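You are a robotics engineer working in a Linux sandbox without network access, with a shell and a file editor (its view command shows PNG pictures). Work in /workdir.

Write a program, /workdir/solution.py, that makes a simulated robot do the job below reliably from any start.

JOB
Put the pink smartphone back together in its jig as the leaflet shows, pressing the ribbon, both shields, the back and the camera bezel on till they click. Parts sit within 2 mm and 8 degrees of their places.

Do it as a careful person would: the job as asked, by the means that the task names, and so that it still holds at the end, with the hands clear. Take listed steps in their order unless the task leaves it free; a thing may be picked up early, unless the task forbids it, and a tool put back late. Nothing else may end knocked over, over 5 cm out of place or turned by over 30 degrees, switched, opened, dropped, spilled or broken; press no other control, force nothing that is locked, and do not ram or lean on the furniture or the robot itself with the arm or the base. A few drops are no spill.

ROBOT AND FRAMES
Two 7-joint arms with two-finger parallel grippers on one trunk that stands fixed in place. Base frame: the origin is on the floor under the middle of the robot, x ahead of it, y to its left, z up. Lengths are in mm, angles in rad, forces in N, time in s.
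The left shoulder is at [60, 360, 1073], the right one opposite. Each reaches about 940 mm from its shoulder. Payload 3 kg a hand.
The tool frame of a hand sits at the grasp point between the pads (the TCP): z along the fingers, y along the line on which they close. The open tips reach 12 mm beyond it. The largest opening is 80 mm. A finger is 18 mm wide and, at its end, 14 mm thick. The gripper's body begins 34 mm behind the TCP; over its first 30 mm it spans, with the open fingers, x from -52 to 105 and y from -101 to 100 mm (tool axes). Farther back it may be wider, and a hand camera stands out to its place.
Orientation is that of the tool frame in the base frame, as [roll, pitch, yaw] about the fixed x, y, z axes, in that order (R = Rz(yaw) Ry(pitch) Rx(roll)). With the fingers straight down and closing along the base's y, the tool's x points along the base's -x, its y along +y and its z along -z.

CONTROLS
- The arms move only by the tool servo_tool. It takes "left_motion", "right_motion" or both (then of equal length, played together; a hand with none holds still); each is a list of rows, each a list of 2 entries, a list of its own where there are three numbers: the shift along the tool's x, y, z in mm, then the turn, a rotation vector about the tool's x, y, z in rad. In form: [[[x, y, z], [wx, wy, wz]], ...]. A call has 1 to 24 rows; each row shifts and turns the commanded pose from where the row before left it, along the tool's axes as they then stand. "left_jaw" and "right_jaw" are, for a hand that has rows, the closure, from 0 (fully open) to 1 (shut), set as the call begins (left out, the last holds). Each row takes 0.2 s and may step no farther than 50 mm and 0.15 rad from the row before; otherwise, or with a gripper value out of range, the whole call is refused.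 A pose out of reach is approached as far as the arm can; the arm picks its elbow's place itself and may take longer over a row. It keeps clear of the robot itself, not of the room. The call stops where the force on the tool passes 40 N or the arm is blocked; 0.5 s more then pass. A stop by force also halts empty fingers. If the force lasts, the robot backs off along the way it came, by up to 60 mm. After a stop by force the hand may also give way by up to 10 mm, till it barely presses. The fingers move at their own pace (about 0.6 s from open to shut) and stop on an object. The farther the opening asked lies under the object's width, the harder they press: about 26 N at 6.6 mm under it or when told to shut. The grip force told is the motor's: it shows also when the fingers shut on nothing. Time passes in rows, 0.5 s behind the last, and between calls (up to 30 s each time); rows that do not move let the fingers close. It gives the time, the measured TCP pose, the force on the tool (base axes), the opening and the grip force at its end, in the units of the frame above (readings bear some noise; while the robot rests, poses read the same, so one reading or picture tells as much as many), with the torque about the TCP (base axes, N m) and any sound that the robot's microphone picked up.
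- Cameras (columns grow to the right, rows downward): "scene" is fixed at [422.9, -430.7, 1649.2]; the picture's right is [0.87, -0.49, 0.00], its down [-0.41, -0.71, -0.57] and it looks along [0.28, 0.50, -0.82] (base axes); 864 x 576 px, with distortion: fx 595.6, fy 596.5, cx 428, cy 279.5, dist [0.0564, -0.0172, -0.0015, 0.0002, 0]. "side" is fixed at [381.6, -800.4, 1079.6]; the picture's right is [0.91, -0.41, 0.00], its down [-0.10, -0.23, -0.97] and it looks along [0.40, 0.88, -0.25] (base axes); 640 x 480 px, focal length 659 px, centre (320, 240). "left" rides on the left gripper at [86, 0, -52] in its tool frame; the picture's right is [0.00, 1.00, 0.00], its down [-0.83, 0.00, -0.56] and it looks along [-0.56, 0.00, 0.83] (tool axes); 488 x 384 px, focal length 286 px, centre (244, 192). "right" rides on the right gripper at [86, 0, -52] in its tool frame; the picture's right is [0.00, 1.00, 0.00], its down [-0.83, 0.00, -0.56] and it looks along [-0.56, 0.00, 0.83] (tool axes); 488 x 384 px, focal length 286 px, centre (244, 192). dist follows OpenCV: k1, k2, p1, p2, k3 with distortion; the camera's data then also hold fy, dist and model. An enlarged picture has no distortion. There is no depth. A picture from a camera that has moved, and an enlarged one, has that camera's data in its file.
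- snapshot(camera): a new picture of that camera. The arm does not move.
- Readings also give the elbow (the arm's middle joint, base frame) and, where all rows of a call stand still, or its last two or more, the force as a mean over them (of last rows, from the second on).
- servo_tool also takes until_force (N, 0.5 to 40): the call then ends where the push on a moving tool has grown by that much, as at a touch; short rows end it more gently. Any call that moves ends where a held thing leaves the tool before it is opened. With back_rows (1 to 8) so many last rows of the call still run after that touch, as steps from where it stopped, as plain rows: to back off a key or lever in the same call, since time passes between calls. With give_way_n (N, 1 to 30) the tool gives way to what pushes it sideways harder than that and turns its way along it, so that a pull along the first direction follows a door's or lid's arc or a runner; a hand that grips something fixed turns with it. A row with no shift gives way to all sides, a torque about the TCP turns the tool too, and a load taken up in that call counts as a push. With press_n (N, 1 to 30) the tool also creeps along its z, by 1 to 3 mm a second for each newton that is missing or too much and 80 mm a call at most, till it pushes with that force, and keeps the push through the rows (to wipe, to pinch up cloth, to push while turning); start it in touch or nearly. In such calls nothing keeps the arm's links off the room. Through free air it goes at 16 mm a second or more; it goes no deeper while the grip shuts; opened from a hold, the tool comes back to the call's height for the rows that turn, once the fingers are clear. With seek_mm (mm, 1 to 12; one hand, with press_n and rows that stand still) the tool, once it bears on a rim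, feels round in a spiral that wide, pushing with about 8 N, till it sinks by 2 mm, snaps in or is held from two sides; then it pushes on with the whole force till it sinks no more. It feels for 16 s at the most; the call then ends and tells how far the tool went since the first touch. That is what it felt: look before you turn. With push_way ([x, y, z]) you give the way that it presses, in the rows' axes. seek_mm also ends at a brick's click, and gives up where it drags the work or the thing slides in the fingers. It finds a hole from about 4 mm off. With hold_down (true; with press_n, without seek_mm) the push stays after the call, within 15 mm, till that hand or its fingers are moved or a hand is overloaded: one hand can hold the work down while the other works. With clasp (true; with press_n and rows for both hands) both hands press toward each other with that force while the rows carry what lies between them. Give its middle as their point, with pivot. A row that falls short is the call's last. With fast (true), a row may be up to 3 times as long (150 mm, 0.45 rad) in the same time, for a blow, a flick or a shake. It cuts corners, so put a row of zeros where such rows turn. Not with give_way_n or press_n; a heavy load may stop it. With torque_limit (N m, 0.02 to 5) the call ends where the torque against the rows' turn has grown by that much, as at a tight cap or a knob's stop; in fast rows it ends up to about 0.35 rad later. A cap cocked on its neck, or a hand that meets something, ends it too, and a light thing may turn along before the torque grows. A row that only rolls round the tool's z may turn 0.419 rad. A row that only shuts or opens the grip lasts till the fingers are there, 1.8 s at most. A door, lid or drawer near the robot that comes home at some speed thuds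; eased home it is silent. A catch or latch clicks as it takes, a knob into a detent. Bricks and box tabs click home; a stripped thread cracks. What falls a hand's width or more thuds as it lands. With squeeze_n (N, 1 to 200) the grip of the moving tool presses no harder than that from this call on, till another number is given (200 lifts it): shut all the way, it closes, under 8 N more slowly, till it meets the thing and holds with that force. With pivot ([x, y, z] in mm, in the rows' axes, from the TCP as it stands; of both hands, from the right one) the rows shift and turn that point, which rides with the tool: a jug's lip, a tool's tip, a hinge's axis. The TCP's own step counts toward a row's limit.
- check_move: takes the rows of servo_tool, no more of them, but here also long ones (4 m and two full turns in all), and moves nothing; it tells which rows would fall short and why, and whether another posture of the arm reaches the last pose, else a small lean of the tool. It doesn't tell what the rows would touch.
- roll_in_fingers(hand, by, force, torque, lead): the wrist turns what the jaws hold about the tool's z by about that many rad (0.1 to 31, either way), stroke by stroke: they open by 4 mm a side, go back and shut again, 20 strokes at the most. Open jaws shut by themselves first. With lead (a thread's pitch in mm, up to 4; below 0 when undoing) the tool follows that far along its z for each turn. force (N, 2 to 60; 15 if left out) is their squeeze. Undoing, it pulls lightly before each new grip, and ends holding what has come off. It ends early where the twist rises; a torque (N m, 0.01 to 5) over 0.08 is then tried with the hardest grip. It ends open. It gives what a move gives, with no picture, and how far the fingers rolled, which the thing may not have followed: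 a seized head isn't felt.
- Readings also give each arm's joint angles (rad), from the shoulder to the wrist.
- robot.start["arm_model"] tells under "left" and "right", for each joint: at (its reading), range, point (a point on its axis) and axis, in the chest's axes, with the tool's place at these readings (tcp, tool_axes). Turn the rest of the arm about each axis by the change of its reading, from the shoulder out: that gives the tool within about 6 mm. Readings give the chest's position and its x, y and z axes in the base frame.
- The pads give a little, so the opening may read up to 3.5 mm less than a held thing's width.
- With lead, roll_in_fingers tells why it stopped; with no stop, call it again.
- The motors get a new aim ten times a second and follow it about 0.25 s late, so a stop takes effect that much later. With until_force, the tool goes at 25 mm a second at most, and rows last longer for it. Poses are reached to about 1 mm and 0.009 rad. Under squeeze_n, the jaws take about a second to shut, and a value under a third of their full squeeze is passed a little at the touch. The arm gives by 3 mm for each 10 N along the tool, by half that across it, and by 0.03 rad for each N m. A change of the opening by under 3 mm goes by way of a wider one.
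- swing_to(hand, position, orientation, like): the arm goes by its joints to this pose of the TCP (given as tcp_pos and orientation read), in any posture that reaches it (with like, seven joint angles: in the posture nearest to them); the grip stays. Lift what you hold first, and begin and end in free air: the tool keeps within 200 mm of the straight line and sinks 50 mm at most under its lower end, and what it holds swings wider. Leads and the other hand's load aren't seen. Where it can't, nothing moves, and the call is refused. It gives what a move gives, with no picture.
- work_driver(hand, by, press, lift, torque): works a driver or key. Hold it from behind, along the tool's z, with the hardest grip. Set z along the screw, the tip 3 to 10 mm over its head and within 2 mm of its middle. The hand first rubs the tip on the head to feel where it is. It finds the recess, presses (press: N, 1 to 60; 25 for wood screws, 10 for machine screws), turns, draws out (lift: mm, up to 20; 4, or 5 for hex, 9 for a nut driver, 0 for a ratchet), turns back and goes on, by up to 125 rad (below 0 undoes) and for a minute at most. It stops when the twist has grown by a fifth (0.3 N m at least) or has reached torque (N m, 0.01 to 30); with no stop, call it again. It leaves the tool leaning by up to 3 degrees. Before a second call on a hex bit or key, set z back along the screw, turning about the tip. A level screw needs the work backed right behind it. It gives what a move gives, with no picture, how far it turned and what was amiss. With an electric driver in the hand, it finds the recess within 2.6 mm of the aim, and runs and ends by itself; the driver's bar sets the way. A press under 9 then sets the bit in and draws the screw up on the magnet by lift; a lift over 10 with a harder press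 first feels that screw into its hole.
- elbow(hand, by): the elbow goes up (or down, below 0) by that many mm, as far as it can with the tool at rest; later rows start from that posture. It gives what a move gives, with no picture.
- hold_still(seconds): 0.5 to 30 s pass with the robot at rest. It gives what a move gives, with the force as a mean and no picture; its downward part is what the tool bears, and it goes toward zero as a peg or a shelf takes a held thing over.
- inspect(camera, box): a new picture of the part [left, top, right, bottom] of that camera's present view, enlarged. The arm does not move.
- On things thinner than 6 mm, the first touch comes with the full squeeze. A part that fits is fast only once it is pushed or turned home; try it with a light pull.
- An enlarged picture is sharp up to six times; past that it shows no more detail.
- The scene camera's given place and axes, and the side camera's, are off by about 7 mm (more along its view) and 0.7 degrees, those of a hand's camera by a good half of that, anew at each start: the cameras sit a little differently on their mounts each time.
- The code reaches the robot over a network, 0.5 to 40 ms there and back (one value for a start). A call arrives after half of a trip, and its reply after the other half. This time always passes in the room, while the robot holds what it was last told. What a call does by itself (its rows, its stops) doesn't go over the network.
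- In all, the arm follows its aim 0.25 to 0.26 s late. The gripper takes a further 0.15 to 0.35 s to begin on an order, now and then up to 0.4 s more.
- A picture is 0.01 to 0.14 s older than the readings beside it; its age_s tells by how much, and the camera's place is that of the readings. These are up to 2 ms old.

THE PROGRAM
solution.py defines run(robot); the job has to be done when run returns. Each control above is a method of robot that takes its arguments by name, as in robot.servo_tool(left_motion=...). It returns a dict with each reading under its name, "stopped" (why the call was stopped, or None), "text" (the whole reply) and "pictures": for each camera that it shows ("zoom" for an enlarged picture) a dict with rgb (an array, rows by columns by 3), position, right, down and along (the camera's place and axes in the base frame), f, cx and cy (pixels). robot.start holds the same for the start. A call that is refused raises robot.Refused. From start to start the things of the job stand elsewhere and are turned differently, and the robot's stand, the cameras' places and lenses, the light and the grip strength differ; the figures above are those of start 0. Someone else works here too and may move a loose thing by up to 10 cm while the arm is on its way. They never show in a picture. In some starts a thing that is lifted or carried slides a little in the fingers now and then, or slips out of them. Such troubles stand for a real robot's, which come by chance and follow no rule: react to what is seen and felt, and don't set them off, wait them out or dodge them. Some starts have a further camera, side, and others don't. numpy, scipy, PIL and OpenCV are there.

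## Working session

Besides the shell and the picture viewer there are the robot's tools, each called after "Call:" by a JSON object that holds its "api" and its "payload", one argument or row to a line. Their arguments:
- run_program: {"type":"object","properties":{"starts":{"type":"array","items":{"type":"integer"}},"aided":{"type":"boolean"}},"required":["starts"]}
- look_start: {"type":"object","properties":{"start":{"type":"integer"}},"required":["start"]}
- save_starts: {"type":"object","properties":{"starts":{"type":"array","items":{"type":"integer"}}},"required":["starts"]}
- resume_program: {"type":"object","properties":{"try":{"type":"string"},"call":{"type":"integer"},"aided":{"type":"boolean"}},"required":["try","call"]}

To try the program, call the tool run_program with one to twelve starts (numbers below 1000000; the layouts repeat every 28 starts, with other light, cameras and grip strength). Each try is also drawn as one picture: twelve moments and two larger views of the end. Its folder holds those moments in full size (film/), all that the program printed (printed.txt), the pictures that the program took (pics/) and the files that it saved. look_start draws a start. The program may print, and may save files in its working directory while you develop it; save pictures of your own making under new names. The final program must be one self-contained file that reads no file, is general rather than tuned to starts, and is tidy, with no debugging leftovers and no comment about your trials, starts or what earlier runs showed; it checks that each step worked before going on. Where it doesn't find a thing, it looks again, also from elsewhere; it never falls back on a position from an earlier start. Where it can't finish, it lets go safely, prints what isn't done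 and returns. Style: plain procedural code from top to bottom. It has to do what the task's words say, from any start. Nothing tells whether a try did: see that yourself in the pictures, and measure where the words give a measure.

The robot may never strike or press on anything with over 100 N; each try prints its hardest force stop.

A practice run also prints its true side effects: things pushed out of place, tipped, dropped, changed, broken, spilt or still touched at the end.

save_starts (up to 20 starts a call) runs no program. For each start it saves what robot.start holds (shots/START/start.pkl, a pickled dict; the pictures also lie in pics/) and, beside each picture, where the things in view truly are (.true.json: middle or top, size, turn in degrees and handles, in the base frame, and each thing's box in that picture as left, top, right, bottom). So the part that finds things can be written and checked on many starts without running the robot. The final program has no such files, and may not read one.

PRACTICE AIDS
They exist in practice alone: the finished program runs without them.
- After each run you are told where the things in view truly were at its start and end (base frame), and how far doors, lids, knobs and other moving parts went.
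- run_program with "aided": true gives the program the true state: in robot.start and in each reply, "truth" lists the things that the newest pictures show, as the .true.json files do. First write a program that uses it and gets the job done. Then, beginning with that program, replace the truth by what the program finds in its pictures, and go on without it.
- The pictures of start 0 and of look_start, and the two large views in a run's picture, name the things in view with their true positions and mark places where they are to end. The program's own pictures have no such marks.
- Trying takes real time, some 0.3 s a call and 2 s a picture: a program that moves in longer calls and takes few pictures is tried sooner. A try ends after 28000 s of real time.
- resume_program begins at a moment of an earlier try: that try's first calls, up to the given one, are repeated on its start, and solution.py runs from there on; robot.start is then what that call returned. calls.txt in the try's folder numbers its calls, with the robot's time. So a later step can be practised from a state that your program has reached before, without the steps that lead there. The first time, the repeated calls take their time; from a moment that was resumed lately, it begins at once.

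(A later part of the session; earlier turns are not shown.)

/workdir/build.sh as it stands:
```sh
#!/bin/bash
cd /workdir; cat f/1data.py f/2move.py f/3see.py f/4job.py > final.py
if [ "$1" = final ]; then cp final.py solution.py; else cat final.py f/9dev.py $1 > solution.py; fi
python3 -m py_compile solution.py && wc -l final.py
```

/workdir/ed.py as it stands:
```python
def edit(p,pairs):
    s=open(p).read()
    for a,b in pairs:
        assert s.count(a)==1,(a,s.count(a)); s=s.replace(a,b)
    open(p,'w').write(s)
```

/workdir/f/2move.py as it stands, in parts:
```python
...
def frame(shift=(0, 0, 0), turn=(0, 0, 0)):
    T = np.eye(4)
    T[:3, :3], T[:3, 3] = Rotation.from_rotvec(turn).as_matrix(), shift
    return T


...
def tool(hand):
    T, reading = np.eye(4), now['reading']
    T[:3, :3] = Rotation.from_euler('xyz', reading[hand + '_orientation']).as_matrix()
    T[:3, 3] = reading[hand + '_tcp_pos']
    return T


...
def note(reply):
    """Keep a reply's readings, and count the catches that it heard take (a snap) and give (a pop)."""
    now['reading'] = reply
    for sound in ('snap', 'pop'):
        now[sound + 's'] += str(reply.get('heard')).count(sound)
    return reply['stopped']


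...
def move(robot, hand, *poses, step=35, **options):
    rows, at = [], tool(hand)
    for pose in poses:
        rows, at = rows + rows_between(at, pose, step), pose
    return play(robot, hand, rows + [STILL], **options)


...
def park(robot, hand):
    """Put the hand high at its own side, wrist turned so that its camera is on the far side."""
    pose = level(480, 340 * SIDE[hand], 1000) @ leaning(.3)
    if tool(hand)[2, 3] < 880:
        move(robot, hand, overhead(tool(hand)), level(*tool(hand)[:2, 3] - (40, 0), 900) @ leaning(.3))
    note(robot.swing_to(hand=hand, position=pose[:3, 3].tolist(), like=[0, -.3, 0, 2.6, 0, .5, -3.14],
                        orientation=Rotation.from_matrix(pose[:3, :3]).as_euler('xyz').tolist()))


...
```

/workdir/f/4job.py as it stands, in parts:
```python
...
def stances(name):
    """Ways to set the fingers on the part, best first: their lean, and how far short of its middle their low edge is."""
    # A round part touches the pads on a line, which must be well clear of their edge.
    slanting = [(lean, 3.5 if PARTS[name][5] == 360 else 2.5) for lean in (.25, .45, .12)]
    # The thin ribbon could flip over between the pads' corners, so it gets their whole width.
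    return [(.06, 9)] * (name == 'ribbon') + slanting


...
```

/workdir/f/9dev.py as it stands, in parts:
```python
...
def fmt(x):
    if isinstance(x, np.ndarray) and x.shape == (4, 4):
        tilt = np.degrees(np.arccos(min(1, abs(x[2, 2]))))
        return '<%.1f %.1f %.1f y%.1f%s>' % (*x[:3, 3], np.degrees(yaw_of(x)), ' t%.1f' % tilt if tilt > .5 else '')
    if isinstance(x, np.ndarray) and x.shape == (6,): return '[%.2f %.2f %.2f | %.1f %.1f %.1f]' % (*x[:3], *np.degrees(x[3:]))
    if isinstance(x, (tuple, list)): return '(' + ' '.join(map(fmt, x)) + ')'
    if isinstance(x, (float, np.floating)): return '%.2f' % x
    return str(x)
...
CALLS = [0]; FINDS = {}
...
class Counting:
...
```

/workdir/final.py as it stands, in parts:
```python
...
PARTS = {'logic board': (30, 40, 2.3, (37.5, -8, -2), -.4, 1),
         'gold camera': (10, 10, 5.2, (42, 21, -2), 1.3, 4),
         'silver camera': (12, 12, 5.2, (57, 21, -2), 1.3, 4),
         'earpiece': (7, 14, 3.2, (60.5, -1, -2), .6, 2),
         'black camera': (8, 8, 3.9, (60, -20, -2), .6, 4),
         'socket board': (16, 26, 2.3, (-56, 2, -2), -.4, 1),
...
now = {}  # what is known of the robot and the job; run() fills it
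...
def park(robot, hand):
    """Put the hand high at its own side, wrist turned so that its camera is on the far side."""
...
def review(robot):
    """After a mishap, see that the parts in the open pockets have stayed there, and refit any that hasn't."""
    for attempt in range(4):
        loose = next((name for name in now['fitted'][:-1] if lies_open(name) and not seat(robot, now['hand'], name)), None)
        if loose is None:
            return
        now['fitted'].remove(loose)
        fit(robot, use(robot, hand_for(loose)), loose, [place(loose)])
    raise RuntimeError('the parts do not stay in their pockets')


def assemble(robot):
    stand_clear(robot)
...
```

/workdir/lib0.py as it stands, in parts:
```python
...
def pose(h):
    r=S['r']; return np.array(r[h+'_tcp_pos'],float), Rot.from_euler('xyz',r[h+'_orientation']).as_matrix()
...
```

Call:
{"api": "run_program", "payload": {
  "starts": [169,170,171,172,173,174,175,176,177,178,179,180]
}}

```text
start 169: the program ran to its end; ended at 885 s after 613 calls; force stops 0; side effects: none; picture: runs/101_start169/film.png
truly, at the start (base frame, mm): blue logic board middle [756.0, 283.0, 754.0], turned -90.0 degrees; green socket board middle [755.0, 219.0, 754.0], turned -90.0 degrees; loudspeaker module middle [755.0, 165.0, 755.0], turned -90.0 degrees; large silver camera middle [694.0, 289.0, 756.0], turned -90.0 degrees; gold wide camera middle [694.0, 231.0, 756.0], turned -90.0 degrees; red earpiece middle [638.0, 290.0, 755.0], turned -90.0 degrees; coin motor middle [638.0, 231.0, 755.0], turned -90.0 degrees; silver flat battery middle [811.0, -158.0, 755.0], turned -91.0 degrees; orange ribbon strip middle [795.0, -234.0, 753.0], turned -91.0 degrees; steel upper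 shield middle [717.0, -156.0, 755.0], turned -91.0 degrees; black lower shield middle [674.0, -219.0, 755.0], turned -91.0 degrees; pink back shell middle [760.0, -317.0, 756.0], turned -91.0 degrees; camera bezel middle [637.0, 174.0, 754.0], turned -90.0 degrees; white sorting board middle [694.0, 231.0, 746.0], turned -90.0 degrees; teal sorting board middle [751.0, -235.0, 748.0], turned -91.0 degrees; pink phone chassis middle [765.0, -20.0, 757.0], turned -90.0 degrees
truly, at the end (base frame, mm): blue logic board middle [801.0, -30.0, 758.0], turned -90.0 degrees; green socket board middle [709.0, -20.0, 758.0], turned -90.0 degrees; loudspeaker module middle [709.0, -42.0, 759.0], turned -90.0 degrees; large silver camera middle [821.0, -2.0, 760.0], turned -90.0 degrees; gold wide camera middle [806.0, -2.0, 760.0], turned -90.0 degrees; red earpiece middle [825.0, -23.0, 759.0], turned -90.0 degrees; coin motor middle [709.0, 1.0, 759.0], turned -94.0 degrees; silver flat battery middle [752.0, -22.0, 759.0], turned -90.0 degrees; orange ribbon strip middle [752.0, -22.0, 761.0], turned -90.0 degrees; steel upper shield middle [808.0, -30.0, 761.0], turned -90.0 degrees; black lower shield middle [709.0, -22.0, 761.0], turned -91.0 degrees; pink back shell middle [764.0, -22.0, 761.0], turned -91.0 degrees; camera bezel middle [815.0, -2.0, 764.0], turned -91.0 degrees; white sorting board middle [694.0, 231.0, 746.0], turned -90.0 degrees; teal sorting board middle [751.0, -235.0, 748.0], turned -91.0 degrees
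The phone is together.
calls 613 pics 144 unwind

start 170: the program ran to its end; ended at 867 s after 572 calls; force stops 0; side effects: none; picture: runs/101_start170/film.png
truly, at the start (base frame, mm): blue logic board middle [828.0, 347.0, 754.0], turned -125.0 degrees; green socket board middle [792.0, 295.0, 754.0], turned -125.0 degrees; loudspeaker module middle [761.0, 250.0, 755.0], turned -125.0 degrees; large silver camera middle [781.0, 387.0, 756.0], turned -125.0 degrees; gold wide camera middle [748.0, 340.0, 756.0], turned -125.0 degrees; small black camera middle [715.0, 292.0, 755.0], turned -125.0 degrees; red earpiece middle [735.0, 419.0, 755.0], turned -125.0 degrees; coin motor middle [702.0, 372.0, 755.0], turned -125.0 degrees; silver flat battery middle [853.0, -203.0, 755.0], turned -105.0 degrees; orange ribbon strip middle [820.0, -273.0, 753.0], turned -105.0 degrees; steel upper shield middle [762.0, -179.0, 755.0], turned -105.0 degrees; black lower shield middle [705.0, -230.0, 755.0], turned -105.0 degrees; pink back shell middle [765.0, -346.0, 756.0], turned -105.0 degrees; camera bezel middle [669.0, 324.0, 754.0], turned -125.0 degrees; white sorting board middle [748.0, 340.0, 746.0], turned -125.0 degrees; pink phone chassis middle [765.0, 80.0, 757.0], turned -90.0 degrees
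truly, at the end (base frame, mm): blue logic board middle [800.0, 73.0, 758.0], turned -90.0 degrees; green socket board middle [708.0, 83.0, 758.0], turned -90.0 degrees; loudspeaker module middle [708.0, 61.0, 759.0], turned -90.0 degrees; large silver camera middle [820.0, 102.0, 760.0], turned -90.0 degrees; gold wide camera middle [805.0, 102.0, 760.0], turned -90.0 degrees; small black camera middle [823.0, 61.0, 759.0], turned -90.0 degrees; red earpiece middle [823.0, 80.0, 759.0], turned -90.0 degrees; coin motor middle [707.0, 104.0, 759.0], turned -90.0 degrees; silver flat battery middle [751.0, 81.0, 759.0], turned -90.0 degrees; orange ribbon strip middle [751.0, 81.0, 761.0], turned -90.0 degrees; steel upper shield middle [807.0, 73.0, 761.0], turned -90.0 degrees; black lower shield middle [707.0, 81.0, 761.0], turned -90.0 degrees; pink back shell middle [763.0, 81.0, 761.0], turned -90.0 degrees; camera bezel middle [813.0, 102.0, 764.0], turned -91.0 degrees; white sorting board middle [748.0, 340.0, 746.0], turned -125.0 degrees; teal sorting board middle [777.0, -264.0, 748.0], turned -105.0 degrees
The phone is together.
calls 572 pics 146 batter:nudge

start 171: the program ran to its end; ended at 777 s after 514 calls; force stops 0; side effects: none; picture: runs/101_start171/film.png
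truly, at the start (base frame, mm): blue logic board middle [851.0, 279.0, 754.0], turned -116.0 degrees; green socket board middle [822.0, 222.0, 754.0], turned -116.0 degrees; loudspeaker module middle [799.0, 173.0, 755.0], turned -116.0 degrees; large silver camera middle [798.0, 312.0, 756.0], turned -116.0 degrees; gold wide camera middle [772.0, 260.0, 756.0], turned -116.0 degrees; small black camera middle [747.0, 208.0, 755.0], turned -116.0 degrees; red earpiece middle [748.0, 337.0, 755.0], turned -116.0 degrees; coin motor middle [722.0, 285.0, 755.0], turned -116.0 degrees; silver flat battery middle [821.0, -233.0, 755.0], turned -109.0 degrees; orange ribbon strip middle [783.0, -300.0, 753.0], turned -109.0 degrees; steel upper shield middle [732.0, -203.0, 755.0], turned -109.0 degrees; black lower shield middle [672.0, -250.0, 755.0], turned -109.0 degrees; pink back shell middle [724.0, -369.0, 756.0], turned -109.0 degrees; camera bezel middle [696.0, 233.0, 754.0], turned -116.0 degrees; teal sorting board middle [741.0, -288.0, 748.0], turned -109.0 degrees; white sorting board middle [772.0, 260.0, 746.0], turned -116.0 degrees
truly, at the end (base frame, mm): blue logic board middle [803.0, 21.0, 758.0], turned -90.0 degrees; green socket board middle [710.0, 32.0, 758.0], turned -90.0 degrees; loudspeaker module middle [711.0, 9.0, 759.0], turned -90.0 degrees; large silver camera middle [823.0, 49.0, 760.0], turned -90.0 degrees; gold wide camera middle [808.0, 50.0, 760.0], turned -90.0 degrees; red earpiece middle [826.0, 28.0, 759.0], turned -90.0 degrees; coin motor middle [710.0, 52.0, 759.0], turned -88.0 degrees; silver flat battery middle [754.0, 30.0, 759.0], turned -90.0 degrees; orange ribbon strip middle [754.0, 29.0, 761.0], turned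 -90.0 degrees; steel upper shield middle [810.0, 21.0, 761.0], turned -91.0 degrees; black lower shield middle [710.0, 29.0, 761.0], turned -90.0 degrees; pink back shell middle [766.0, 29.0, 761.0], turned -90.0 degrees; camera bezel middle [816.0, 50.0, 764.0], turned -91.0 degrees; teal sorting board middle [741.0, -288.0, 748.0], turned -109.0 degrees; white sorting board middle [772.0, 260.0, 746.0], turned -116.0 degrees
The phone is together.
calls 514 pics 138

start 172: the program ran to its end; ended at 820 s after 549 calls; force stops 0; side effects: none; picture: runs/101_start172/film.png
truly, at the start (base frame, mm): blue logic board middle [814.0, 425.0, 754.0], turned -101.0 degrees; green socket board middle [802.0, 362.0, 754.0], turned -101.0 degrees; loudspeaker module middle [792.0, 309.0, 755.0], turned -101.0 degrees; large silver camera middle [754.0, 443.0, 756.0], turned -101.0 degrees; gold wide camera middle [744.0, 386.0, 756.0], turned -101.0 degrees; silver flat battery middle [788.0, -113.0, 755.0], turned -87.0 degrees; orange ribbon strip middle [779.0, -189.0, 753.0], turned -87.0 degrees; steel upper shield middle [695.0, -118.0, 755.0], turned -87.0 degrees; black lower shield middle [656.0, -184.0, 755.0], turned -87.0 degrees; pink back shell middle [750.0, -275.0, 756.0], turned -87.0 degrees; camera bezel middle [678.0, 340.0, 754.0], turned -101.0 degrees
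truly, at the end (base frame, mm): blue logic board middle [801.0, 72.0, 758.0], turned -91.0 degrees; green socket board middle [708.0, 83.0, 758.0], turned -91.0 degrees; loudspeaker module middle [708.0, 61.0, 759.0], turned -91.0 degrees; large silver camera middle [821.0, 100.0, 760.0], turned -91.0 degrees; silver flat battery middle [752.0, 81.0, 759.0], turned -91.0 degrees; orange ribbon strip middle [751.0, 80.0, 761.0], turned -90.0 degrees; steel upper shield middle [807.0, 72.0, 761.0], turned -91.0 degrees; black lower shield middle [708.0, 81.0, 761.0], turned -88.0 degrees; pink back shell middle [764.0, 80.0, 761.0], turned -91.0 degrees; camera bezel middle [814.0, 101.0, 764.0], turned -92.0 degrees; white sorting board middle [744.0, 386.0, 746.0], turned -101.0 degrees; teal sorting board middle [735.0, -194.0, 748.0], turned -87.0 degrees
The phone is together.
calls 549 pics 141

start 173: the program ran to its end; ended at 878 s after 612 calls; force stops 0; side effects: none; picture: runs/101_start173/film.png
truly, at the start (base frame, mm): blue logic board middle [777.0, 418.0, 754.0], turned -91.0 degrees; green socket board middle [776.0, 354.0, 754.0], turned -91.0 degrees; loudspeaker module middle [775.0, 300.0, 755.0], turned -91.0 degrees; large silver camera middle [715.0, 425.0, 756.0], turned -91.0 degrees; gold wide camera middle [714.0, 367.0, 756.0], turned -91.0 degrees; red earpiece middle [659.0, 426.0, 755.0], turned -91.0 degrees; coin motor middle [658.0, 368.0, 755.0], turned -91.0 degrees; silver flat battery middle [817.0, -98.0, 755.0], turned -98.0 degrees; orange ribbon strip middle [793.0, -171.0, 753.0], turned -98.0 degrees; steel upper shield middle [724.0, -84.0, 755.0], turned -98.0 degrees; black lower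 shield middle [674.0, -142.0, 755.0], turned -98.0 degrees; pink back shell middle [747.0, -249.0, 756.0], turned -98.0 degrees; camera bezel middle [657.0, 310.0, 754.0], turned -91.0 degrees; white sorting board middle [714.0, 367.0, 746.0], turned -91.0 degrees
truly, at the end (base frame, mm): blue logic board middle [851.0, 71.0, 758.0], turned -90.0 degrees; green socket board middle [758.0, 80.0, 758.0], turned -90.0 degrees; loudspeaker module middle [758.0, 58.0, 759.0], turned -90.0 degrees; large silver camera middle [871.0, 100.0, 760.0], turned -90.0 degrees; gold wide camera middle [856.0, 100.0, 760.0], turned -90.0 degrees; red earpiece middle [874.0, 78.0, 759.0], turned -90.0 degrees; coin motor middle [758.0, 101.0, 759.0], turned -90.0 degrees; silver flat battery middle [802.0, 78.0, 759.0], turned -90.0 degrees; orange ribbon strip middle [801.0, 79.0, 761.0], turned -89.0 degrees; steel upper shield middle [857.0, 71.0, 761.0], turned -90.0 degrees; black lower shield middle [758.0, 79.0, 761.0], turned -90.0 degrees; pink back shell middle [814.0, 79.0, 761.0], turned -90.0 degrees; camera bezel middle [864.0, 100.0, 764.0], turned -90.0 degrees; white sorting board middle [714.0, 367.0, 746.0], turned -91.0 degrees; teal sorting board middle [749.0, -167.0, 748.0], turned -98.0 degrees
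The phone is together.
calls 612 pics 149 upper :stopped in row 6 (right h upper :find review

start 174: the program ran to its end; ended at 883 s after 604 calls; force stops 0; side effects: none; picture: runs/101_start174/film.png
truly, at the start (base frame, mm): blue logic board middle [837.0, 245.0, 754.0], turned -82.0 degrees; green socket board middle [845.0, 182.0, 754.0], turned -82.0 degrees; loudspeaker module middle [853.0, 128.0, 755.0], turned -82.0 degrees; large silver camera middle [775.0, 243.0, 756.0], turned -82.0 degrees; gold wide camera middle [782.0, 185.0, 756.0], turned -82.0 degrees; small black camera middle [790.0, 128.0, 755.0], turned -82.0 degrees; red earpiece middle [719.0, 235.0, 755.0], turned -82.0 degrees; coin motor middle [727.0, 178.0, 755.0], turned -82.0 degrees; silver flat battery middle [817.0, -253.0, 755.0], turned -90.0 degrees; orange ribbon strip middle [803.0, -329.0, 753.0], turned -90.0 degrees; steel upper shield middle [723.0, -253.0, 755.0], turned -90.0 degrees; black lower shield middle [681.0, -317.0, 755.0], turned -90.0 degrees; pink back shell middle [769.0, -413.0, 756.0], turned -90.0 degrees; camera bezel middle [735.0, 120.0, 754.0], turned -82.0 degrees; teal sorting board middle [759.0, -331.0, 748.0], turned -90.0 degrees; white sorting board middle [782.0, 185.0, 746.0], turned -82.0 degrees
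truly, at the end (base frame, mm): blue logic board middle [851.0, -29.0, 758.0], turned -90.0 degrees; green socket board middle [758.0, -18.0, 758.0], turned -90.0 degrees; loudspeaker module middle [758.0, -41.0, 759.0], turned -90.0 degrees; large silver camera middle [870.0, 0.0, 760.0], turned -90.0 degrees; gold wide camera middle [855.0, 0.0, 760.0], turned -90.0 degrees; small black camera middle [873.0, -41.0, 759.0], turned -90.0 degrees; red earpiece middle [874.0, -22.0, 759.0], turned -90.0 degrees; coin motor middle [758.0, 2.0, 759.0], turned -89.0 degrees; silver flat battery middle [801.0, -21.0, 759.0], turned -90.0 degrees; orange ribbon strip middle [801.0, -21.0, 761.0], turned -90.0 degrees; steel upper shield middle [857.0, -29.0, 761.0], turned -91.0 degrees; black lower shield middle [758.0, -21.0, 761.0], turned -91.0 degrees; pink back shell middle [814.0, -21.0, 761.0], turned -90.0 degrees; camera bezel middle [864.0, 0.0, 764.0], turned -91.0 degrees; teal sorting board middle [759.0, -331.0, 748.0], turned -90.0 degrees; white sorting board middle [782.0, 185.0, 746.0], turned -82.0 degrees
The phone is together.
calls 604 pics 142 unwind unwind

start 175: the program ran to its end; ended at 96 s after 41 calls; force stops 0; side effects: none; picture: runs/101_start175/film.png
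truly, at the start (base frame, mm): blue logic board middle [761.0, 476.0, 754.0], turned -76.0 degrees; green socket board middle [777.0, 414.0, 754.0], turned -76.0 degrees; loudspeaker module middle [791.0, 362.0, 755.0], turned -76.0 degrees; large silver camera middle [700.0, 466.0, 756.0], turned -76.0 degrees; gold wide camera middle [714.0, 410.0, 756.0], turned -76.0 degrees; red earpiece middle [645.0, 452.0, 755.0], turned -76.0 degrees; coin motor middle [660.0, 396.0, 755.0], turned -76.0 degrees; silver flat battery middle [828.0, -169.0, 755.0], turned -120.0 degrees; orange ribbon strip middle [778.0, -228.0, 753.0], turned -120.0 degrees; steel upper shield middle [746.0, -122.0, 755.0], turned -120.0 degrees; black lower shield middle [678.0, -157.0, 755.0], turned -120.0 degrees; pink back shell middle [707.0, -284.0, 756.0], turned -120.0 degrees; camera bezel middle [674.0, 340.0, 754.0], turned -76.0 degrees; teal sorting board middle [739.0, -208.0, 748.0], turned -120.0 degrees; white sorting board middle [714.0, 410.0, 746.0], turned -76.0 degrees; pink phone chassis middle [765.0, 80.0, 757.0], turned -90.0 degrees
truly, at the end (base frame, mm): blue logic board middle [761.0, 476.0, 754.0], turned -76.0 degrees; green socket board middle [777.0, 414.0, 754.0], turned -76.0 degrees; loudspeaker module middle [791.0, 362.0, 755.0], turned -76.0 degrees; large silver camera middle [700.0, 466.0, 756.0], turned -76.0 degrees; gold wide camera middle [714.0, 410.0, 756.0], turned -76.0 degrees; red earpiece middle [645.0, 452.0, 755.0], turned -76.0 degrees; coin motor middle [660.0, 396.0, 755.0], turned -76.0 degrees; silver flat battery middle [828.0, -169.0, 755.0], turned -120.0 degrees; orange ribbon strip middle [778.0, -228.0, 753.0],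 turned -120.0 degrees; steel upper shield middle [746.0, -122.0, 755.0], turned -120.0 degrees; black lower shield middle [678.0, -157.0, 755.0], turned -120.0 degrees; pink back shell middle [707.0, -284.0, 756.0], turned -120.0 degrees; camera bezel middle [674.0, 340.0, 754.0], turned -76.0 degrees; white sorting board middle [714.0, 410.0, 746.0], turned -76.0 degrees; teal sorting board middle [739.0, -208.0, 748.0], turned -120.0 degrees
Not done: it found no way there; nothing moved; the logic board is not fitted; the gold camera is not fitted; the silver camera is not fitted; the earpiece is not fitted; the black camera is not fitted; the socket board is not fitted; the loudspeaker is not fitted; the coin motor is not fitted; the battery is not fitted; the ribbon is not fitted; the lower shield is not fitted; the upper shield is not fitted; the back is not fitted; the bezel is not fitted
calls 41 pics 11

start 176: the program ran to its end; ended at 835 s after 561 calls; force stops 0; side effects: none; picture: runs/101_start176/film.png
truly, at the start (base frame, mm): blue logic board middle [830.0, 302.0, 754.0], turned -76.0 degrees; green socket board middle [845.0, 240.0, 754.0], turned -76.0 degrees; loudspeaker module middle [858.0, 188.0, 755.0], turned -76.0 degrees; large silver camera middle [768.0, 293.0, 756.0], turned -76.0 degrees; gold wide camera middle [782.0, 237.0, 756.0], turned -76.0 degrees; red earpiece middle [714.0, 280.0, 755.0], turned -76.0 degrees; silver flat battery middle [854.0, -236.0, 755.0], turned -82.0 degrees; orange ribbon strip middle [850.0, -313.0, 753.0], turned -82.0 degrees; steel upper shield middle [761.0, -249.0, 755.0], turned -82.0 degrees; black lower shield middle [728.0, -318.0, 755.0], turned -82.0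 degrees; pink back shell middle [828.0, -401.0, 756.0], turned -82.0 degrees; camera bezel middle [742.0, 167.0, 754.0], turned -76.0 degrees; teal sorting board middle [807.0, -321.0, 748.0], turned -82.0 degrees; pink phone chassis middle [765.0, -20.0, 757.0], turned -90.0 degrees; aluminium phone jig middle [765.0, -20.0, 749.0], turned -90.0 degrees
truly, at the end (base frame, mm): blue logic board middle [804.0, -31.0, 758.0], turned -90.0 degrees; green socket board middle [711.0, -21.0, 758.0], turned -90.0 degrees; loudspeaker module middle [712.0, -43.0, 759.0], turned -90.0 degrees; silver flat battery middle [755.0, -23.0, 759.0], turned -90.0 degrees; orange ribbon strip middle [754.0, -23.0, 761.0], turned -90.0 degrees; steel upper shield middle [810.0, -30.0, 761.0], turned -90.0 degrees; black lower shield middle [711.0, -23.0, 761.0], turned -90.0 degrees; pink back shell middle [767.0, -23.0, 761.0], turned -90.0 degrees; camera bezel middle [817.0, -2.0, 764.0], turned -91.0 degrees; white sorting board middle [782.0, 237.0, 746.0], turned -76.0 degrees; teal sorting board middle [807.0, -321.0, 748.0], turned -82.0 degrees
The phone is together.
calls 561 pics 138 unwind

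start 177: the program ran to its end; ended at 978 s after 695 calls; force stops 0; side effects: none; picture: runs/101_start177/film.png
truly, at the start (base frame, mm): blue logic board middle [853.0, 457.0, 754.0], turned -78.0 degrees; green socket board middle [867.0, 394.0, 754.0], turned -78.0 degrees; loudspeaker module middle [879.0, 341.0, 755.0], turned -78.0 degrees; large silver camera middle [791.0, 449.0, 756.0], turned -78.0 degrees; gold wide camera middle [804.0, 392.0, 756.0], turned -78.0 degrees; silver flat battery middle [796.0, -147.0, 755.0], turned -77.0 degrees; orange ribbon strip middle [800.0, -224.0, 753.0], turned -77.0 degrees; steel upper shield middle [704.0, -168.0, 755.0], turned -77.0 degrees; black lower shield middle [678.0, -240.0, 755.0], turned -77.0 degrees; pink back shell middle [786.0, -313.0, 756.0], turned -77.0 degrees; camera bezel middle [762.0, 324.0, 754.0], turned -78.0 degrees; teal sorting board middle [757.0, -236.0, 748.0], turned -77.0 degrees
truly, at the end (base frame, mm): blue logic board middle [801.0, 74.0, 758.0], turned -91.0 degrees; green socket board middle [709.0, 85.0, 758.0], turned -91.0 degrees; loudspeaker module middle [709.0, 63.0, 759.0], turned -91.0 degrees; large silver camera middle [821.0, 102.0, 760.0], turned -91.0 degrees; silver flat battery middle [752.0, 83.0, 759.0], turned -91.0 degrees; orange ribbon strip middle [752.0, 83.0, 761.0], turned -90.0 degrees; steel upper shield middle [808.0, 74.0, 761.0], turned -91.0 degrees; black lower shield middle [708.0, 83.0, 761.0], turned -92.0 degrees; pink back shell middle [764.0, 82.0, 761.0], turned -91.0 degrees; camera bezel middle [815.0, 102.0, 764.0], turned -93.0 degrees; teal sorting board middle [757.0, -236.0, 748.0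], turned -77.0 degrees; white sorting board middle [804.0, 392.0, 746.0], turned -78.0 degrees
The phone is together.
calls 695 pics 168 logic :stopped in row 7 (left ha logic :find review batter:stopped in row 8 (right h batter:find review

start 178: the program ran to its end; ended at 872 s after 599 calls; force stops 0; side effects: none; picture: runs/101_start178/film.png
truly, at the start (base frame, mm): blue logic board middle [847.0, 361.0, 754.0], turned -95.0 degrees; green socket board middle [842.0, 298.0, 754.0], turned -95.0 degrees; loudspeaker module middle [837.0, 244.0, 755.0], turned -95.0 degrees; large silver camera middle [785.0, 372.0, 756.0], turned -95.0 degrees; gold wide camera middle [781.0, 314.0, 756.0], turned -95.0 degrees; red earpiece middle [730.0, 377.0, 755.0], turned -95.0 degrees; coin motor middle [725.0, 319.0, 755.0], turned -95.0 degrees; silver flat battery middle [766.0, -251.0, 755.0], turned -88.0 degrees; orange ribbon strip middle [754.0, -328.0, 753.0], turned -88.0 degrees; steel upper shield middle [672.0, -254.0, 755.0], turned -88.0 degrees; black lower shield middle [632.0, -319.0, 755.0], turned -88.0 degrees; pink back shell middle [722.0, -413.0, 756.0], turned -88.0 degrees; camera bezel middle [720.0, 261.0, 754.0], turned -95.0 degrees; teal sorting board middle [710.0, -331.0, 748.0], turned -88.0 degrees; pink phone chassis middle [765.0, -20.0, 757.0], turned -90.0 degrees; aluminium phone jig middle [765.0, -20.0, 749.0], turned -90.0 degrees
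truly, at the end (base frame, mm): blue logic board middle [801.0, -29.0, 758.0], turned -90.0 degrees; green socket board middle [708.0, -19.0, 758.0], turned -90.0 degrees; loudspeaker module middle [708.0, -41.0, 759.0], turned -90.0 degrees; large silver camera middle [820.0, 0.0, 760.0], turned -90.0 degrees; gold wide camera middle [805.0, 0.0, 760.0], turned -90.0 degrees; red earpiece middle [824.0, -22.0, 759.0], turned -90.0 degrees; coin motor middle [708.0, 2.0, 759.0], turned -90.0 degrees; silver flat battery middle [751.0, -21.0, 759.0], turned -90.0 degrees; orange ribbon strip middle [751.0, -21.0, 761.0], turned -90.0 degrees; steel upper shield middle [807.0, -29.0, 761.0], turned -90.0 degrees; black lower shield middle [708.0, -21.0, 761.0], turned -90.0 degrees; pink back shell middle [764.0, -21.0, 761.0], turned -90.0 degrees; camera bezel middle [814.0, 0.0, 764.0], turned -91.0 degrees; teal sorting board middle [710.0, -331.0, 748.0], turned -88.0 degrees; white sorting board middle [781.0, 314.0, 746.0], turned -95.0 degrees
The phone is together.
calls 599 pics 144 batter:nudge unwind

start 179: the program ran to its end; ended at 819 s after 542 calls; force stops 0; side effects: none; picture: runs/101_start179/film.png
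truly, at the start (base frame, mm): blue logic board middle [789.0, 426.0, 754.0], turned -62.0 degrees; green socket board middle [819.0, 369.0, 754.0], turned -62.0 degrees; loudspeaker module middle [844.0, 322.0, 755.0], turned -62.0 degrees; large silver camera middle [731.0, 402.0, 756.0], turned -62.0 degrees; gold wide camera middle [759.0, 351.0, 756.0], turned -62.0 degrees; red earpiece middle [682.0, 376.0, 755.0], turned -62.0 degrees; silver flat battery middle [754.0, -155.0, 755.0], turned -89.0 degrees; orange ribbon strip middle [741.0, -232.0, 753.0], turned -89.0 degrees; steel upper shield middle [660.0, -157.0, 755.0], turned -89.0 degrees; black lower shield middle [618.0, -221.0, 755.0], turned -89.0 degrees; pink back shell middle [708.0, -316.0, 756.0], turned -89.0 degrees; camera bezel middle [736.0, 273.0, 754.0], turned -62.0 degrees; teal sorting board middle [697.0, -234.0, 748.0], turned -89.0 degrees; pink phone chassis middle [765.0, 30.0, 757.0], turned -90.0 degrees; aluminium phone jig middle [765.0, 30.0, 749.0], turned -90.0 degrees
truly, at the end (base frame, mm): blue logic board middle [802.0, 22.0, 758.0], turned -90.0 degrees; green socket board middle [709.0, 31.0, 758.0], turned -90.0 degrees; loudspeaker module middle [710.0, 9.0, 759.0], turned -90.0 degrees; silver flat battery middle [752.0, 30.0, 759.0], turned -90.0 degrees; orange ribbon strip middle [752.0, 30.0, 761.0], turned -90.0 degrees; steel upper shield middle [808.0, 22.0, 761.0], turned -90.0 degrees; black lower shield middle [709.0, 29.0, 761.0], turned -90.0 degrees; pink back shell middle [765.0, 30.0, 761.0], turned -90.0 degrees; camera bezel middle [815.0, 51.0, 764.0], turned -90.0 degrees; teal sorting board middle [697.0, -234.0, 748.0], turned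 -89.0 degrees; white sorting board middle [759.0, 351.0, 746.0], turned -62.0 degrees
The phone is together.
calls 542 pics 140

start 180: the program ran to its end; ended at 990 s after 699 calls; force stops 0; side effects: none; picture: runs/101_start180/film.png
truly, at the start (base frame, mm): blue logic board middle [802.0, 467.0, 754.0], turned -53.0 degrees; green socket board middle [841.0, 416.0, 754.0], turned -53.0 degrees; loudspeaker module middle [873.0, 373.0, 755.0], turned -53.0 degrees; large silver camera middle [749.0, 434.0, 756.0], turned -53.0 degrees; gold wide camera middle [784.0, 388.0, 756.0], turned -53.0 degrees; small black camera middle [819.0, 342.0, 755.0], turned -53.0 degrees; red earpiece middle [704.0, 401.0, 755.0], turned -53.0 degrees; coin motor middle [739.0, 354.0, 755.0], turned -53.0 degrees; silver flat battery middle [865.0, -132.0, 755.0], turned -93.0 degrees; orange ribbon strip middle [848.0, -207.0, 753.0], turned -93.0 degrees; steel upper shield middle [771.0, -128.0, 755.0], turned -93.0 degrees; black lower shield middle [726.0, -190.0, 755.0], turned -93.0 degrees; pink back shell middle [810.0, -290.0, 756.0], turned -93.0 degrees; camera bezel middle [774.0, 308.0, 754.0], turned -53.0 degrees; teal sorting board middle [803.0, -207.0, 748.0], turned -93.0 degrees; pink phone chassis middle [765.0, 80.0, 757.0], turned -90.0 degrees
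truly, at the end (base frame, mm): blue logic board middle [802.0, 74.0, 758.0], turned -90.0 degrees; green socket board middle [709.0, 84.0, 758.0], turned -90.0 degrees; loudspeaker module middle [709.0, 62.0, 759.0], turned -90.0 degrees; large silver camera middle [822.0, 102.0, 760.0], turned -90.0 degrees; gold wide camera middle [807.0, 102.0, 760.0], turned -90.0 degrees; red earpiece middle [825.0, 81.0, 759.0], turned -90.0 degrees; coin motor middle [709.0, 105.0, 759.0], turned -90.0 degrees; silver flat battery middle [753.0, 82.0, 759.0], turned -90.0 degrees; orange ribbon strip middle [753.0, 82.0, 761.0], turned -90.0 degrees; steel upper shield middle [809.0, 74.0, 761.0], turned -90.0 degrees; black lower shield middle [709.0, 82.0, 761.0], turned -90.0 degrees; pink back shell middle [765.0, 82.0, 761.0], turned -90.0 degrees; camera bezel middle [815.0, 103.0, 764.0], turned -91.0 degrees; white sorting board middle [784.0, 388.0, 746.0], turned -53.0 degrees; teal sorting board middle [803.0, -207.0, 748.0], turned -93.0 degrees
The phone is together.
calls 699 pics 147 earpie:nudge batter:nudge
```

```bash
cd /workdir && cut -c1-260 runs/101_start175/log.txt; cat runs/101_start175/calls.txt | tail -16 | tr '\n' ';'; python3 stats.py 101
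```

```text
  14 c4  spot_phone left <763.7 83.2 759.0 y0.0> 0.00
  41 c16 . lsq 42 1.07
  41 c16  calibrate left [3.79 -1.38 -7.83 | -0.1 -0.0 0.8] <765.1 79.9 759.2 y-0.5>
  46 c18 . sight_phone n007 [-0.24 -0.15 0.03 | -0.0 0.0 -0.0] 1.00
  63 c26 .. sight_phone n008 [0.50 0.06 -0.42 | -0.0 0.0 -0.3] 0.98
  63 c26 . find_phone left <639.4 79.4 759.2 y-0.8> 126.04
  63 c26  pull_jig left <639.4 79.4 759.2 y-0.8> 126.04
  66 c30 .. sight_phone n009 [-0.13 0.11 -0.02 | 0.0 -0.0 -0.1] 0.99
  66 c30 . find_phone left <639.2 79.5 759.1 y-0.9> 126.04
  91 c38 .. sight_phone n010 [-1.23 0.03 -0.01 | 0.0 -0.0 -0.6] 0.98
  91 c38 . find_phone left <763.4 79.6 759.1 y-1.5> 126.04
  91 c38  push_jig_back left <763.4 79.6 759.1 y-1.5> 1.91
25 62.7 s servo_tool;26 62.7 s inspect;27 64.5 s servo_tool;28 66.0 s servo_tool;29 66.0 s inspect;30 72.3 s servo_tool;31 74.8 s servo_tool;32 80.2 s servo_tool;33 82.7 s servo_tool;34 83.8 s servo_tool;35 86.1 s servo_tool;36 90.8 s servo_tool;37 90.8 s inspect;38 92.6 s servo_tool;39 95.6 s swing_to;40 96.3 s swing_to;logic board   n10 rel z 3.9(3.2..4.6) F>15:0 share 0.93/0.96  med [ 0.17 -0.1   0.01  0.    0.    0.1 ] mad [0.15 0.14 0.02 0.15 0.15 0.3 ] 
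gold camera   n11 rel z 3.1(2.6..3.9) F>15:3 share 0.87/0.92  med [ 0.2   0.09  0.21  0.   -0.1   0.1 ] mad [0.12 0.18 0.03 0.3  0.3  0.15] 
silver camera n11 rel z 2.8(2.3..3.4) F>15:0 share 0.80/0.87  med [ 0.01  0.12  0.13  2.   -0.2  -0.9 ] mad [0.14 0.2  0.02 1.5  0.75 1.05] 
earpiece      n11 rel z 3.2(2.4..4.6) F>15:2 share 0.90/0.97  med [ 0.05 -0.19  0.12 -0.3   0.1  -0.2 ] mad [0.15 0.16 0.03 0.45 0.45 0.3 ] 
      101_start180 F 6.3 at [-0.06  0.2   4.64 -0.  ] -> [ 0.15 -1.73  1.26 -9.7  -0.   -0.3 ] 0.9
black camera  n11 rel z 3.3(2.8..4.6) F>15:4 share 0.89/0.93  med [ 0.05 -0.08  0.08 -1.4  -1.4   0.  ] mad [0.2  0.18 0.08 0.6  1.65 0.  ] 
socket board  n11 rel z 4.2(2.9..4.9) F>15:0 share 0.94/0.95  med [ 0.17 -0.03  0.11 -0.2   0.3   0.  ] mad [0.1  0.18 0.01 0.3  0.15 0.15] 
loudspeaker   n11 rel z 3.0(2.4..3.8) F>15:0 share 0.77/0.89  med [ 0.15 -0.09  0.25  0.    0.6   0.  ] mad [0.18 0.18 0.09 0.3  0.15 0.15] 
coin motor    n11 rel z 4.0(3.7..4.7) F>15:3 share 0.91/0.96  med [-0.08  0.2  -0.04 -0.8   0.3   0.  ] mad [0.26 0.07 0.06 0.45 0.15 0.  ] 
battery       n10 rel z 4.6(3.9..5.4) F>15:0 share 0.86/0.97  med [ 0.07  0.11  0.16 -0.2  -0.2   0.1 ] mad [0.77 0.29 0.09 0.15 0.15 0.  ] 
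      101_start170 F 8.6 at [ 0.25 -0.25  4.36 -0.2 ] -> [ 0.74 -0.15  1.1  -0.3  -2.   -0.2 ] 1.0
      101_start178 F 9.2 at [ 0.05 -0.14  4.18  0.1 ] -> [ 1.09  0.23  1.09 -0.3  -2.1  -0.  ] 0.98
      101_start180 F 9.6 at [-0.08 -0.31  4.74 -0.  ] -> [ 0.73 -0.16  1.01 -0.1  -2.    0.2 ] 0.99
ribbon        n11 rel z 2.5(1.9..3.3) F>15:0 share 0.92/0.97  med [ 0.07 -0.01  1.21 -0.8   0.1   0.1 ] mad [0.23 0.15 0.13 0.75 0.15 0.3 ]           
lower shield  n11 rel z 2.5(1.8..3.0) F>15:0 share 0.86/0.90  med [ 0.41 -0.06  1.64  0.4   0.   -0.2 ] mad [0.21 0.1  0.22 0.15 0.3  0.3 ]    4       
      101_start172 F 8.4 at [-0.2  -0.03  2.51 -0.1 ] -> [ 0.28  0.44  2.47 -0.1   0.3   2.8 ] 0.89
upper shield  n10 rel z 3.8(3.0..4.5) F>15:0 share 0.99/1.00  med [ 0.16  0.09  1.46  0.2  -0.05  0.  ] mad [0.24 0.08 0.07 0.15 0.15 0.15]           
back          n11 rel z 2.4(1.6..2.8) F>15:0 share 0.95/0.98  med [ 0.06 -0.15  0.45  0.3   0.2  -0.1 ] mad [0.14 0.35 0.18 0.6  0.15 0.3 ] 4 4 4  4 4 4  4 4 4
bezel         n11 rel z 2.5(1.8..2.8) F>15:0 share 0.86/1.00  med [ 0.12  0.13  1.14  0.4  -0.1  -0.1 ] mad [0.15 0.18 0.09 0.6  0.15 0.15]   3        
```

View /workdir/runs/101_start175/film.png

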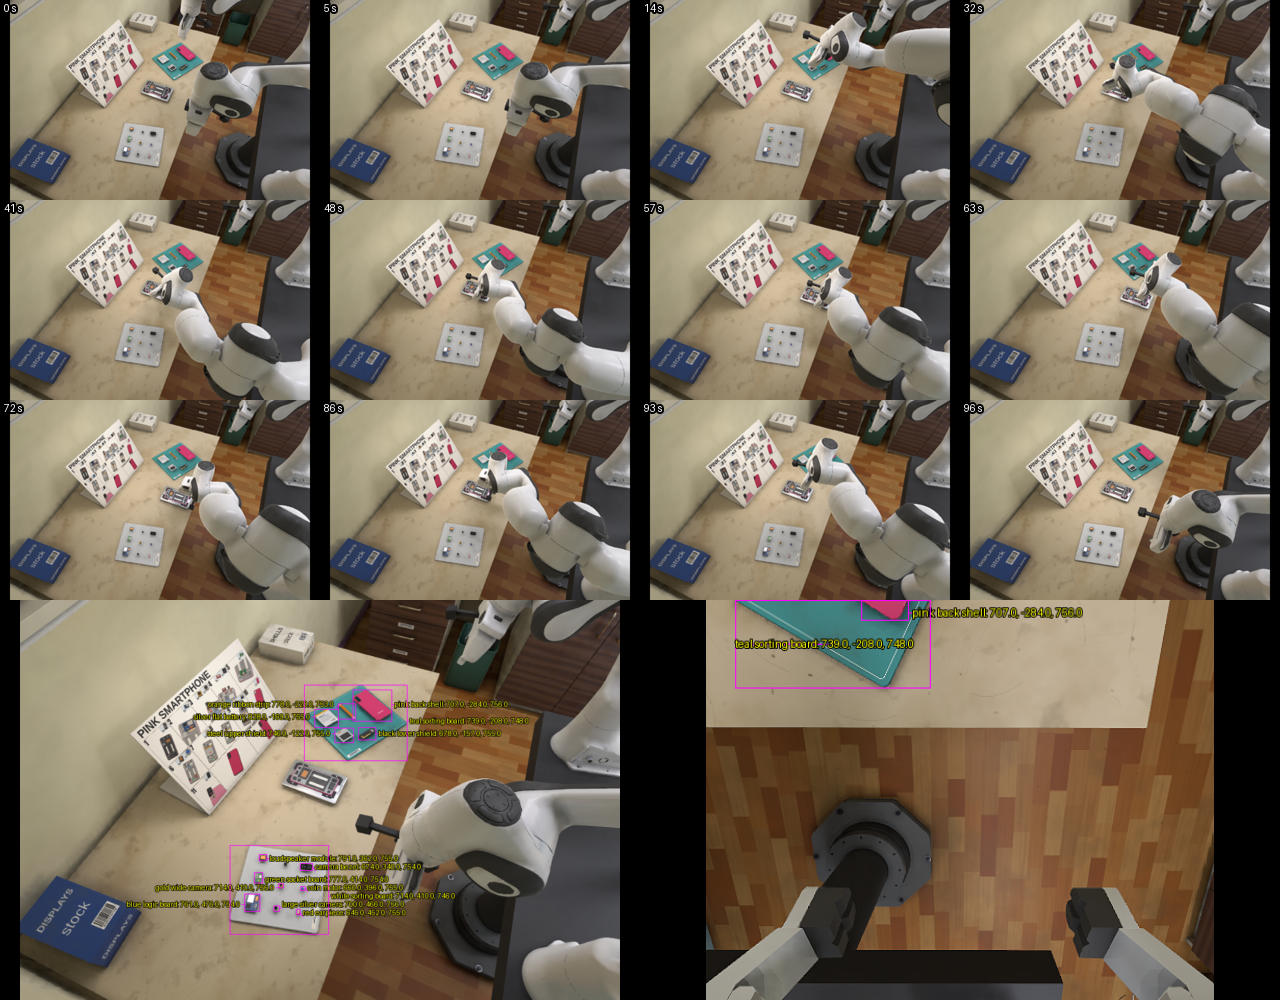

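```bash
cd /workdir && python3 - <<'E'
from ed import edit
edit('f/2move.py',[('''    note(robot.swing_to(hand=hand, position=pose[:3, 3].tolist(), like=[0, -.3, 0, 2.6, 0, .5, -3.14],
                        orientation=Rotation.from_matrix(pose[:3, :3]).as_euler('xyz').tolist()))
''','''    for attempt in range(4):
        try:
            note(robot.swing_to(hand=hand, position=pose[:3, 3].tolist(), like=[0, -.3, 0, 2.6, 0, .5, -3.14],
                                orientation=Rotation.from_matrix(pose[:3, :3]).as_euler('xyz').tolist()))
            return
        except robot.Refused:
            # The arm finds no way from here, so go halfway in a straight line and ask again.
            move(robot, hand, frame((pose - tool(hand))[:3, 3] / 2) @ tool(hand))
    move(robot, hand, pose)
''')])
E
python3 - <<'E'
import glob,re
for pat in ('085','101'):
  for f in sorted(glob.glob(f'/workdir/runs/{pat}*/log.txt')):
    t=open(f).read()
    if '== battery' not in t: continue
    L=t.split('== battery')[1].split('== ribbon')[0].split('\n'); at=g=None
    for l in L:
        if ' grasp [' in l: g=l.split('grasp ')[1][:40]
        if 'sight_held' in l: at=l.split(' at ')[1][:40]
        if 'inspect_place' in l: print(f[14:26],'g',g,'at',at,'->',l.split('inspect_place')[1]); break
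E
grep -A12 -m1 "left the tool" runs/101_start177/log.txt | cut -c1-170 | head -3; grep -h "left the tool; the commanded pose is now the <" runs/101*/log.txt | cut -c1-170
```

```text
085_start136 g [0.27 0.15 0.07 | -0.0 -0.1 -0.1] w 55.3 at [-0.06 0.02 3.16 | 0.3 -0.0 -0.1] 0.98 ->  [0.08 0.34 0.04 | -0.7 -0.3 0.0]
085_start141 g [0.11 -0.27 0.39 | -0.0 0.3 0.0] w 55.40 at [0.25 0.17 3.42 | 0.0 0.0 0.1] 0.97 ->  [-0.24 -0.29 0.07 | -0.1 -0.4 -0.1]
085_start143 g [-0.00 -0.02 0.17 | -0.0 0.3 -0.0] w 55. at [0.09 0.18 3.14 | 0.2 0.2 0.1] 0.94 ->  [-0.19 0.21 0.22 | -0.1 -0.1 -0.1]
085_start149 g [-0.33 -0.12 -0.17 | -0.1 0.5 -0.0] w 55 at [-0.03 -0.29 2.64 | 0.1 -0.0 0.0] 0.94 ->  [-0.31 -0.01 0.14 | -0.3 -0.0 -0.0]
085_start150 g [-0.42 0.10 -0.05 | 0.0 0.6 -0.0] w 55.3 at [0.05 0.06 3.24 | 0.0 0.1 0.1] 0.98 ->  [-0.20 0.28 0.03 | -0.3 0.0 0.1]
085_start151 g [0.47 -0.01 0.02 | 0.0 -0.2 0.0] w 55.50 at [-0.08 -0.12 3.14 | 0.0 0.1 -0.1] 1.00 ->  [0.02 -0.26 0.07 | -0.3 -0.1 0.1]
085_start152 g [0.59 -0.09 0.08 | 0.0 0.3 0.1] w 55.40  at [0.17 -0.02 3.05 | -0.0 -0.2 0.1] 0.92 ->  [0.96 0.31 1.16 | -0.2 -1.9 0.4]
085_start153 g [-0.30 0.00 -0.09 | -0.0 0.2 -0.1] w 55. at [-0.03 -0.37 3.32 | 0.0 -0.2 -0.0] 1.00 ->  [-0.13 -0.25 0.04 | -0.4 -0.2 0.2]
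085_start154 g [0.20 -2.32 -0.20 | -11.7 0.0 0.0] w 61. at [-0.06 0.18 2.45 | 0.2 -0.1 0.0] 0.50 ->  [-0.29 2.09 1.14 | 2.0 -0.2 -0.3]
085_start155 g [-0.07 0.09 0.36 | -0.0 0.5 -0.1] w 55.1 at [0.16 -0.06 4.04 | 0.1 0.2 0.1] 0.97 ->  [-0.36 0.07 0.01 | -0.4 0.0 0.1]
085_start156 g [0.45 -0.09 -0.24 | -0.0 0.2 0.0] w 55.3 at [0.20 0.18 2.91 | 0.2 -0.0 0.2] 1.00 ->  [-0.13 0.13 0.08 | -0.2 -0.1 -0.1]
101_start169 g [0.24 -0.00 -0.82 | 0.0 0.1 -0.0] w 55.3 at [-0.27 -0.26 3.88 | -0.1 0.2 -0.0] 0.96 ->  [0.02 -0.19 0.08 | -0.1 -0.0 0.0]
101_start170 g [-0.38 0.01 -0.13 | 0.0 0.3 0.0] w 55.30 at [0.25 -0.25 4.36 | 0.0 -0.1 -0.2] 0.99 ->  [0.74 -0.15 1.10 | -0.3 -2.0 -0.2]
101_start171 g [0.19 -0.02 -0.27 | -0.0 0.7 0.0] w 55.4 at [-0.28 0.00 4.35 | -0.1 0.2 -0.1] 0.97 ->  [0.14 0.17 0.12 | -0.2 -0.1 0.1]
101_start172 g [0.12 -0.06 0.26 | 0.0 0.4 0.1] w 55.70  at [-0.30 0.31 4.49 | 0.1 -0.1 -0.0] 0.91 ->  [0.12 0.38 0.07 | -0.0 -0.1 0.1]
101_start173 g [-0.16 -0.04 0.24 | -0.0 0.4 -0.0] w 55. at [0.07 -0.25 5.41 | 0.2 -0.1 -0.1] 0.97 ->  [-0.48 -0.25 0.11 | -0.3 -0.2 0.1]
101_start174 g [-0.58 0.11 -0.21 | -0.0 0.5 -0.1] w 55. at [-0.16 -0.08 5.01 | -0.1 -0.2 -0.1] 0.86 ->  [-0.35 0.15 0.14 | -0.0 -0.3 0.1]
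101_start176 g [0.25 -0.11 0.21 | 0.0 0.1 0.1] w 55.20  at [-0.20 -0.14 5.24 | -0.1 0.1 -0.0] 1.00 ->  [-0.46 0.08 0.17 | -0.3 -0.2 0.1]
101_start177 g [0.60 -0.09 -1.42 | 0.0 0.4 0.1] w 55.30 at [-0.12 0.01 2.81 | 0.0 0.0 0.0] 0.92 ->  [-0.33 -0.24 0.00 | -0.4 0.0 -0.1]
101_start178 g [-0.63 -0.05 -0.45 | -0.0 0.6 -0.0] w 55 at [0.05 -0.14 4.18 | 0.2 0.1 0.1] 0.97 ->  [1.09 0.23 1.09 | -0.3 -2.1 -0.0]
101_start179 g [-0.02 0.13 0.11 | -0.0 0.3 -0.0] w 55.1 at [0.10 0.06 4.74 | -0.0 0.3 -0.2] 0.97 ->  [-0.43 0.14 0.17 | -0.2 -0.2 0.1]
101_start180 g [-0.47 -0.04 0.20 | 0.0 0.2 0.1] w 55.30 at [-0.08 -0.31 4.74 | 0.2 -0.2 -0.0] 0.99 ->  [0.73 -0.16 1.01 | -0.1 -2.0 0.2]
 140 c62 .. !  stopped in row 7 (left hand): the held thing left the tool; the commanded pose is now the  <683.5 73.3 789.8 y-0.1 t14.9> w 36.70 F (0.50 0.00 0.20) 
 140 c62 . deliver False
 143 c65 ... sight_phone n023 [0.27 0.04 -0.01 | 0.0 -0.0 -0.0] 0.93
 662 c471 .. !  stopped in row 6 (right hand): the held thing left the tool; the commanded pose is now the <736.1 61.4 793.2 y0.2 t14.5> w 41.10 F (-1.00 0.00 -0.20) 
 572 c394 ... !  stopped in row 8 (right hand): the held thing left the tool; the commanded pose is now the <680.2 -15.9 792.0 y3.9 t15.0> w 52.50 F (-1.10 2.50 1.00) 
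```

```bash
cd /workdir && python3 - <<'E'
from ed import edit
edit('f/4job.py',[('''    # A round part touches the pads on a line, which must be well clear of their edge.
    slanting = [(lean, 3.5 if PARTS[name][5] == 360 else 2.5) for lean in (.25, .45, .12)]
    # The thin ribbon could flip over between the pads' corners, so it gets their whole width.
    return [(.06, 9)] * (name == 'ribbon') + slanting
''','''    # The round motor touches the pads on a line, which must be well clear of their edge; the battery must balance.
    short = {'coin motor': 3.5, 'battery': 5}.get(name, 2.5)
    # The thin ribbon could flip over between the pads' corners, so it gets their whole width.
    return [(.06, 9)] * (name == 'ribbon') + [(lean, short) for lean in (.25, .45, .12)]
''')])
E
cat > f/xr.py <<'E'
def run(robot):
    now.update(reading=robot.start, snaps=0, pops=0, hand='left'); robot = Counting(robot)
    print(fmt(tool('left')), now['reading']['left_joint angles'])
    park(robot, 'left'); print(CALLS[0], fmt(tool('left')), now['reading']['left_joint angles'])
E
./build.sh f/xr.py
```

```text
1106 final.py
```

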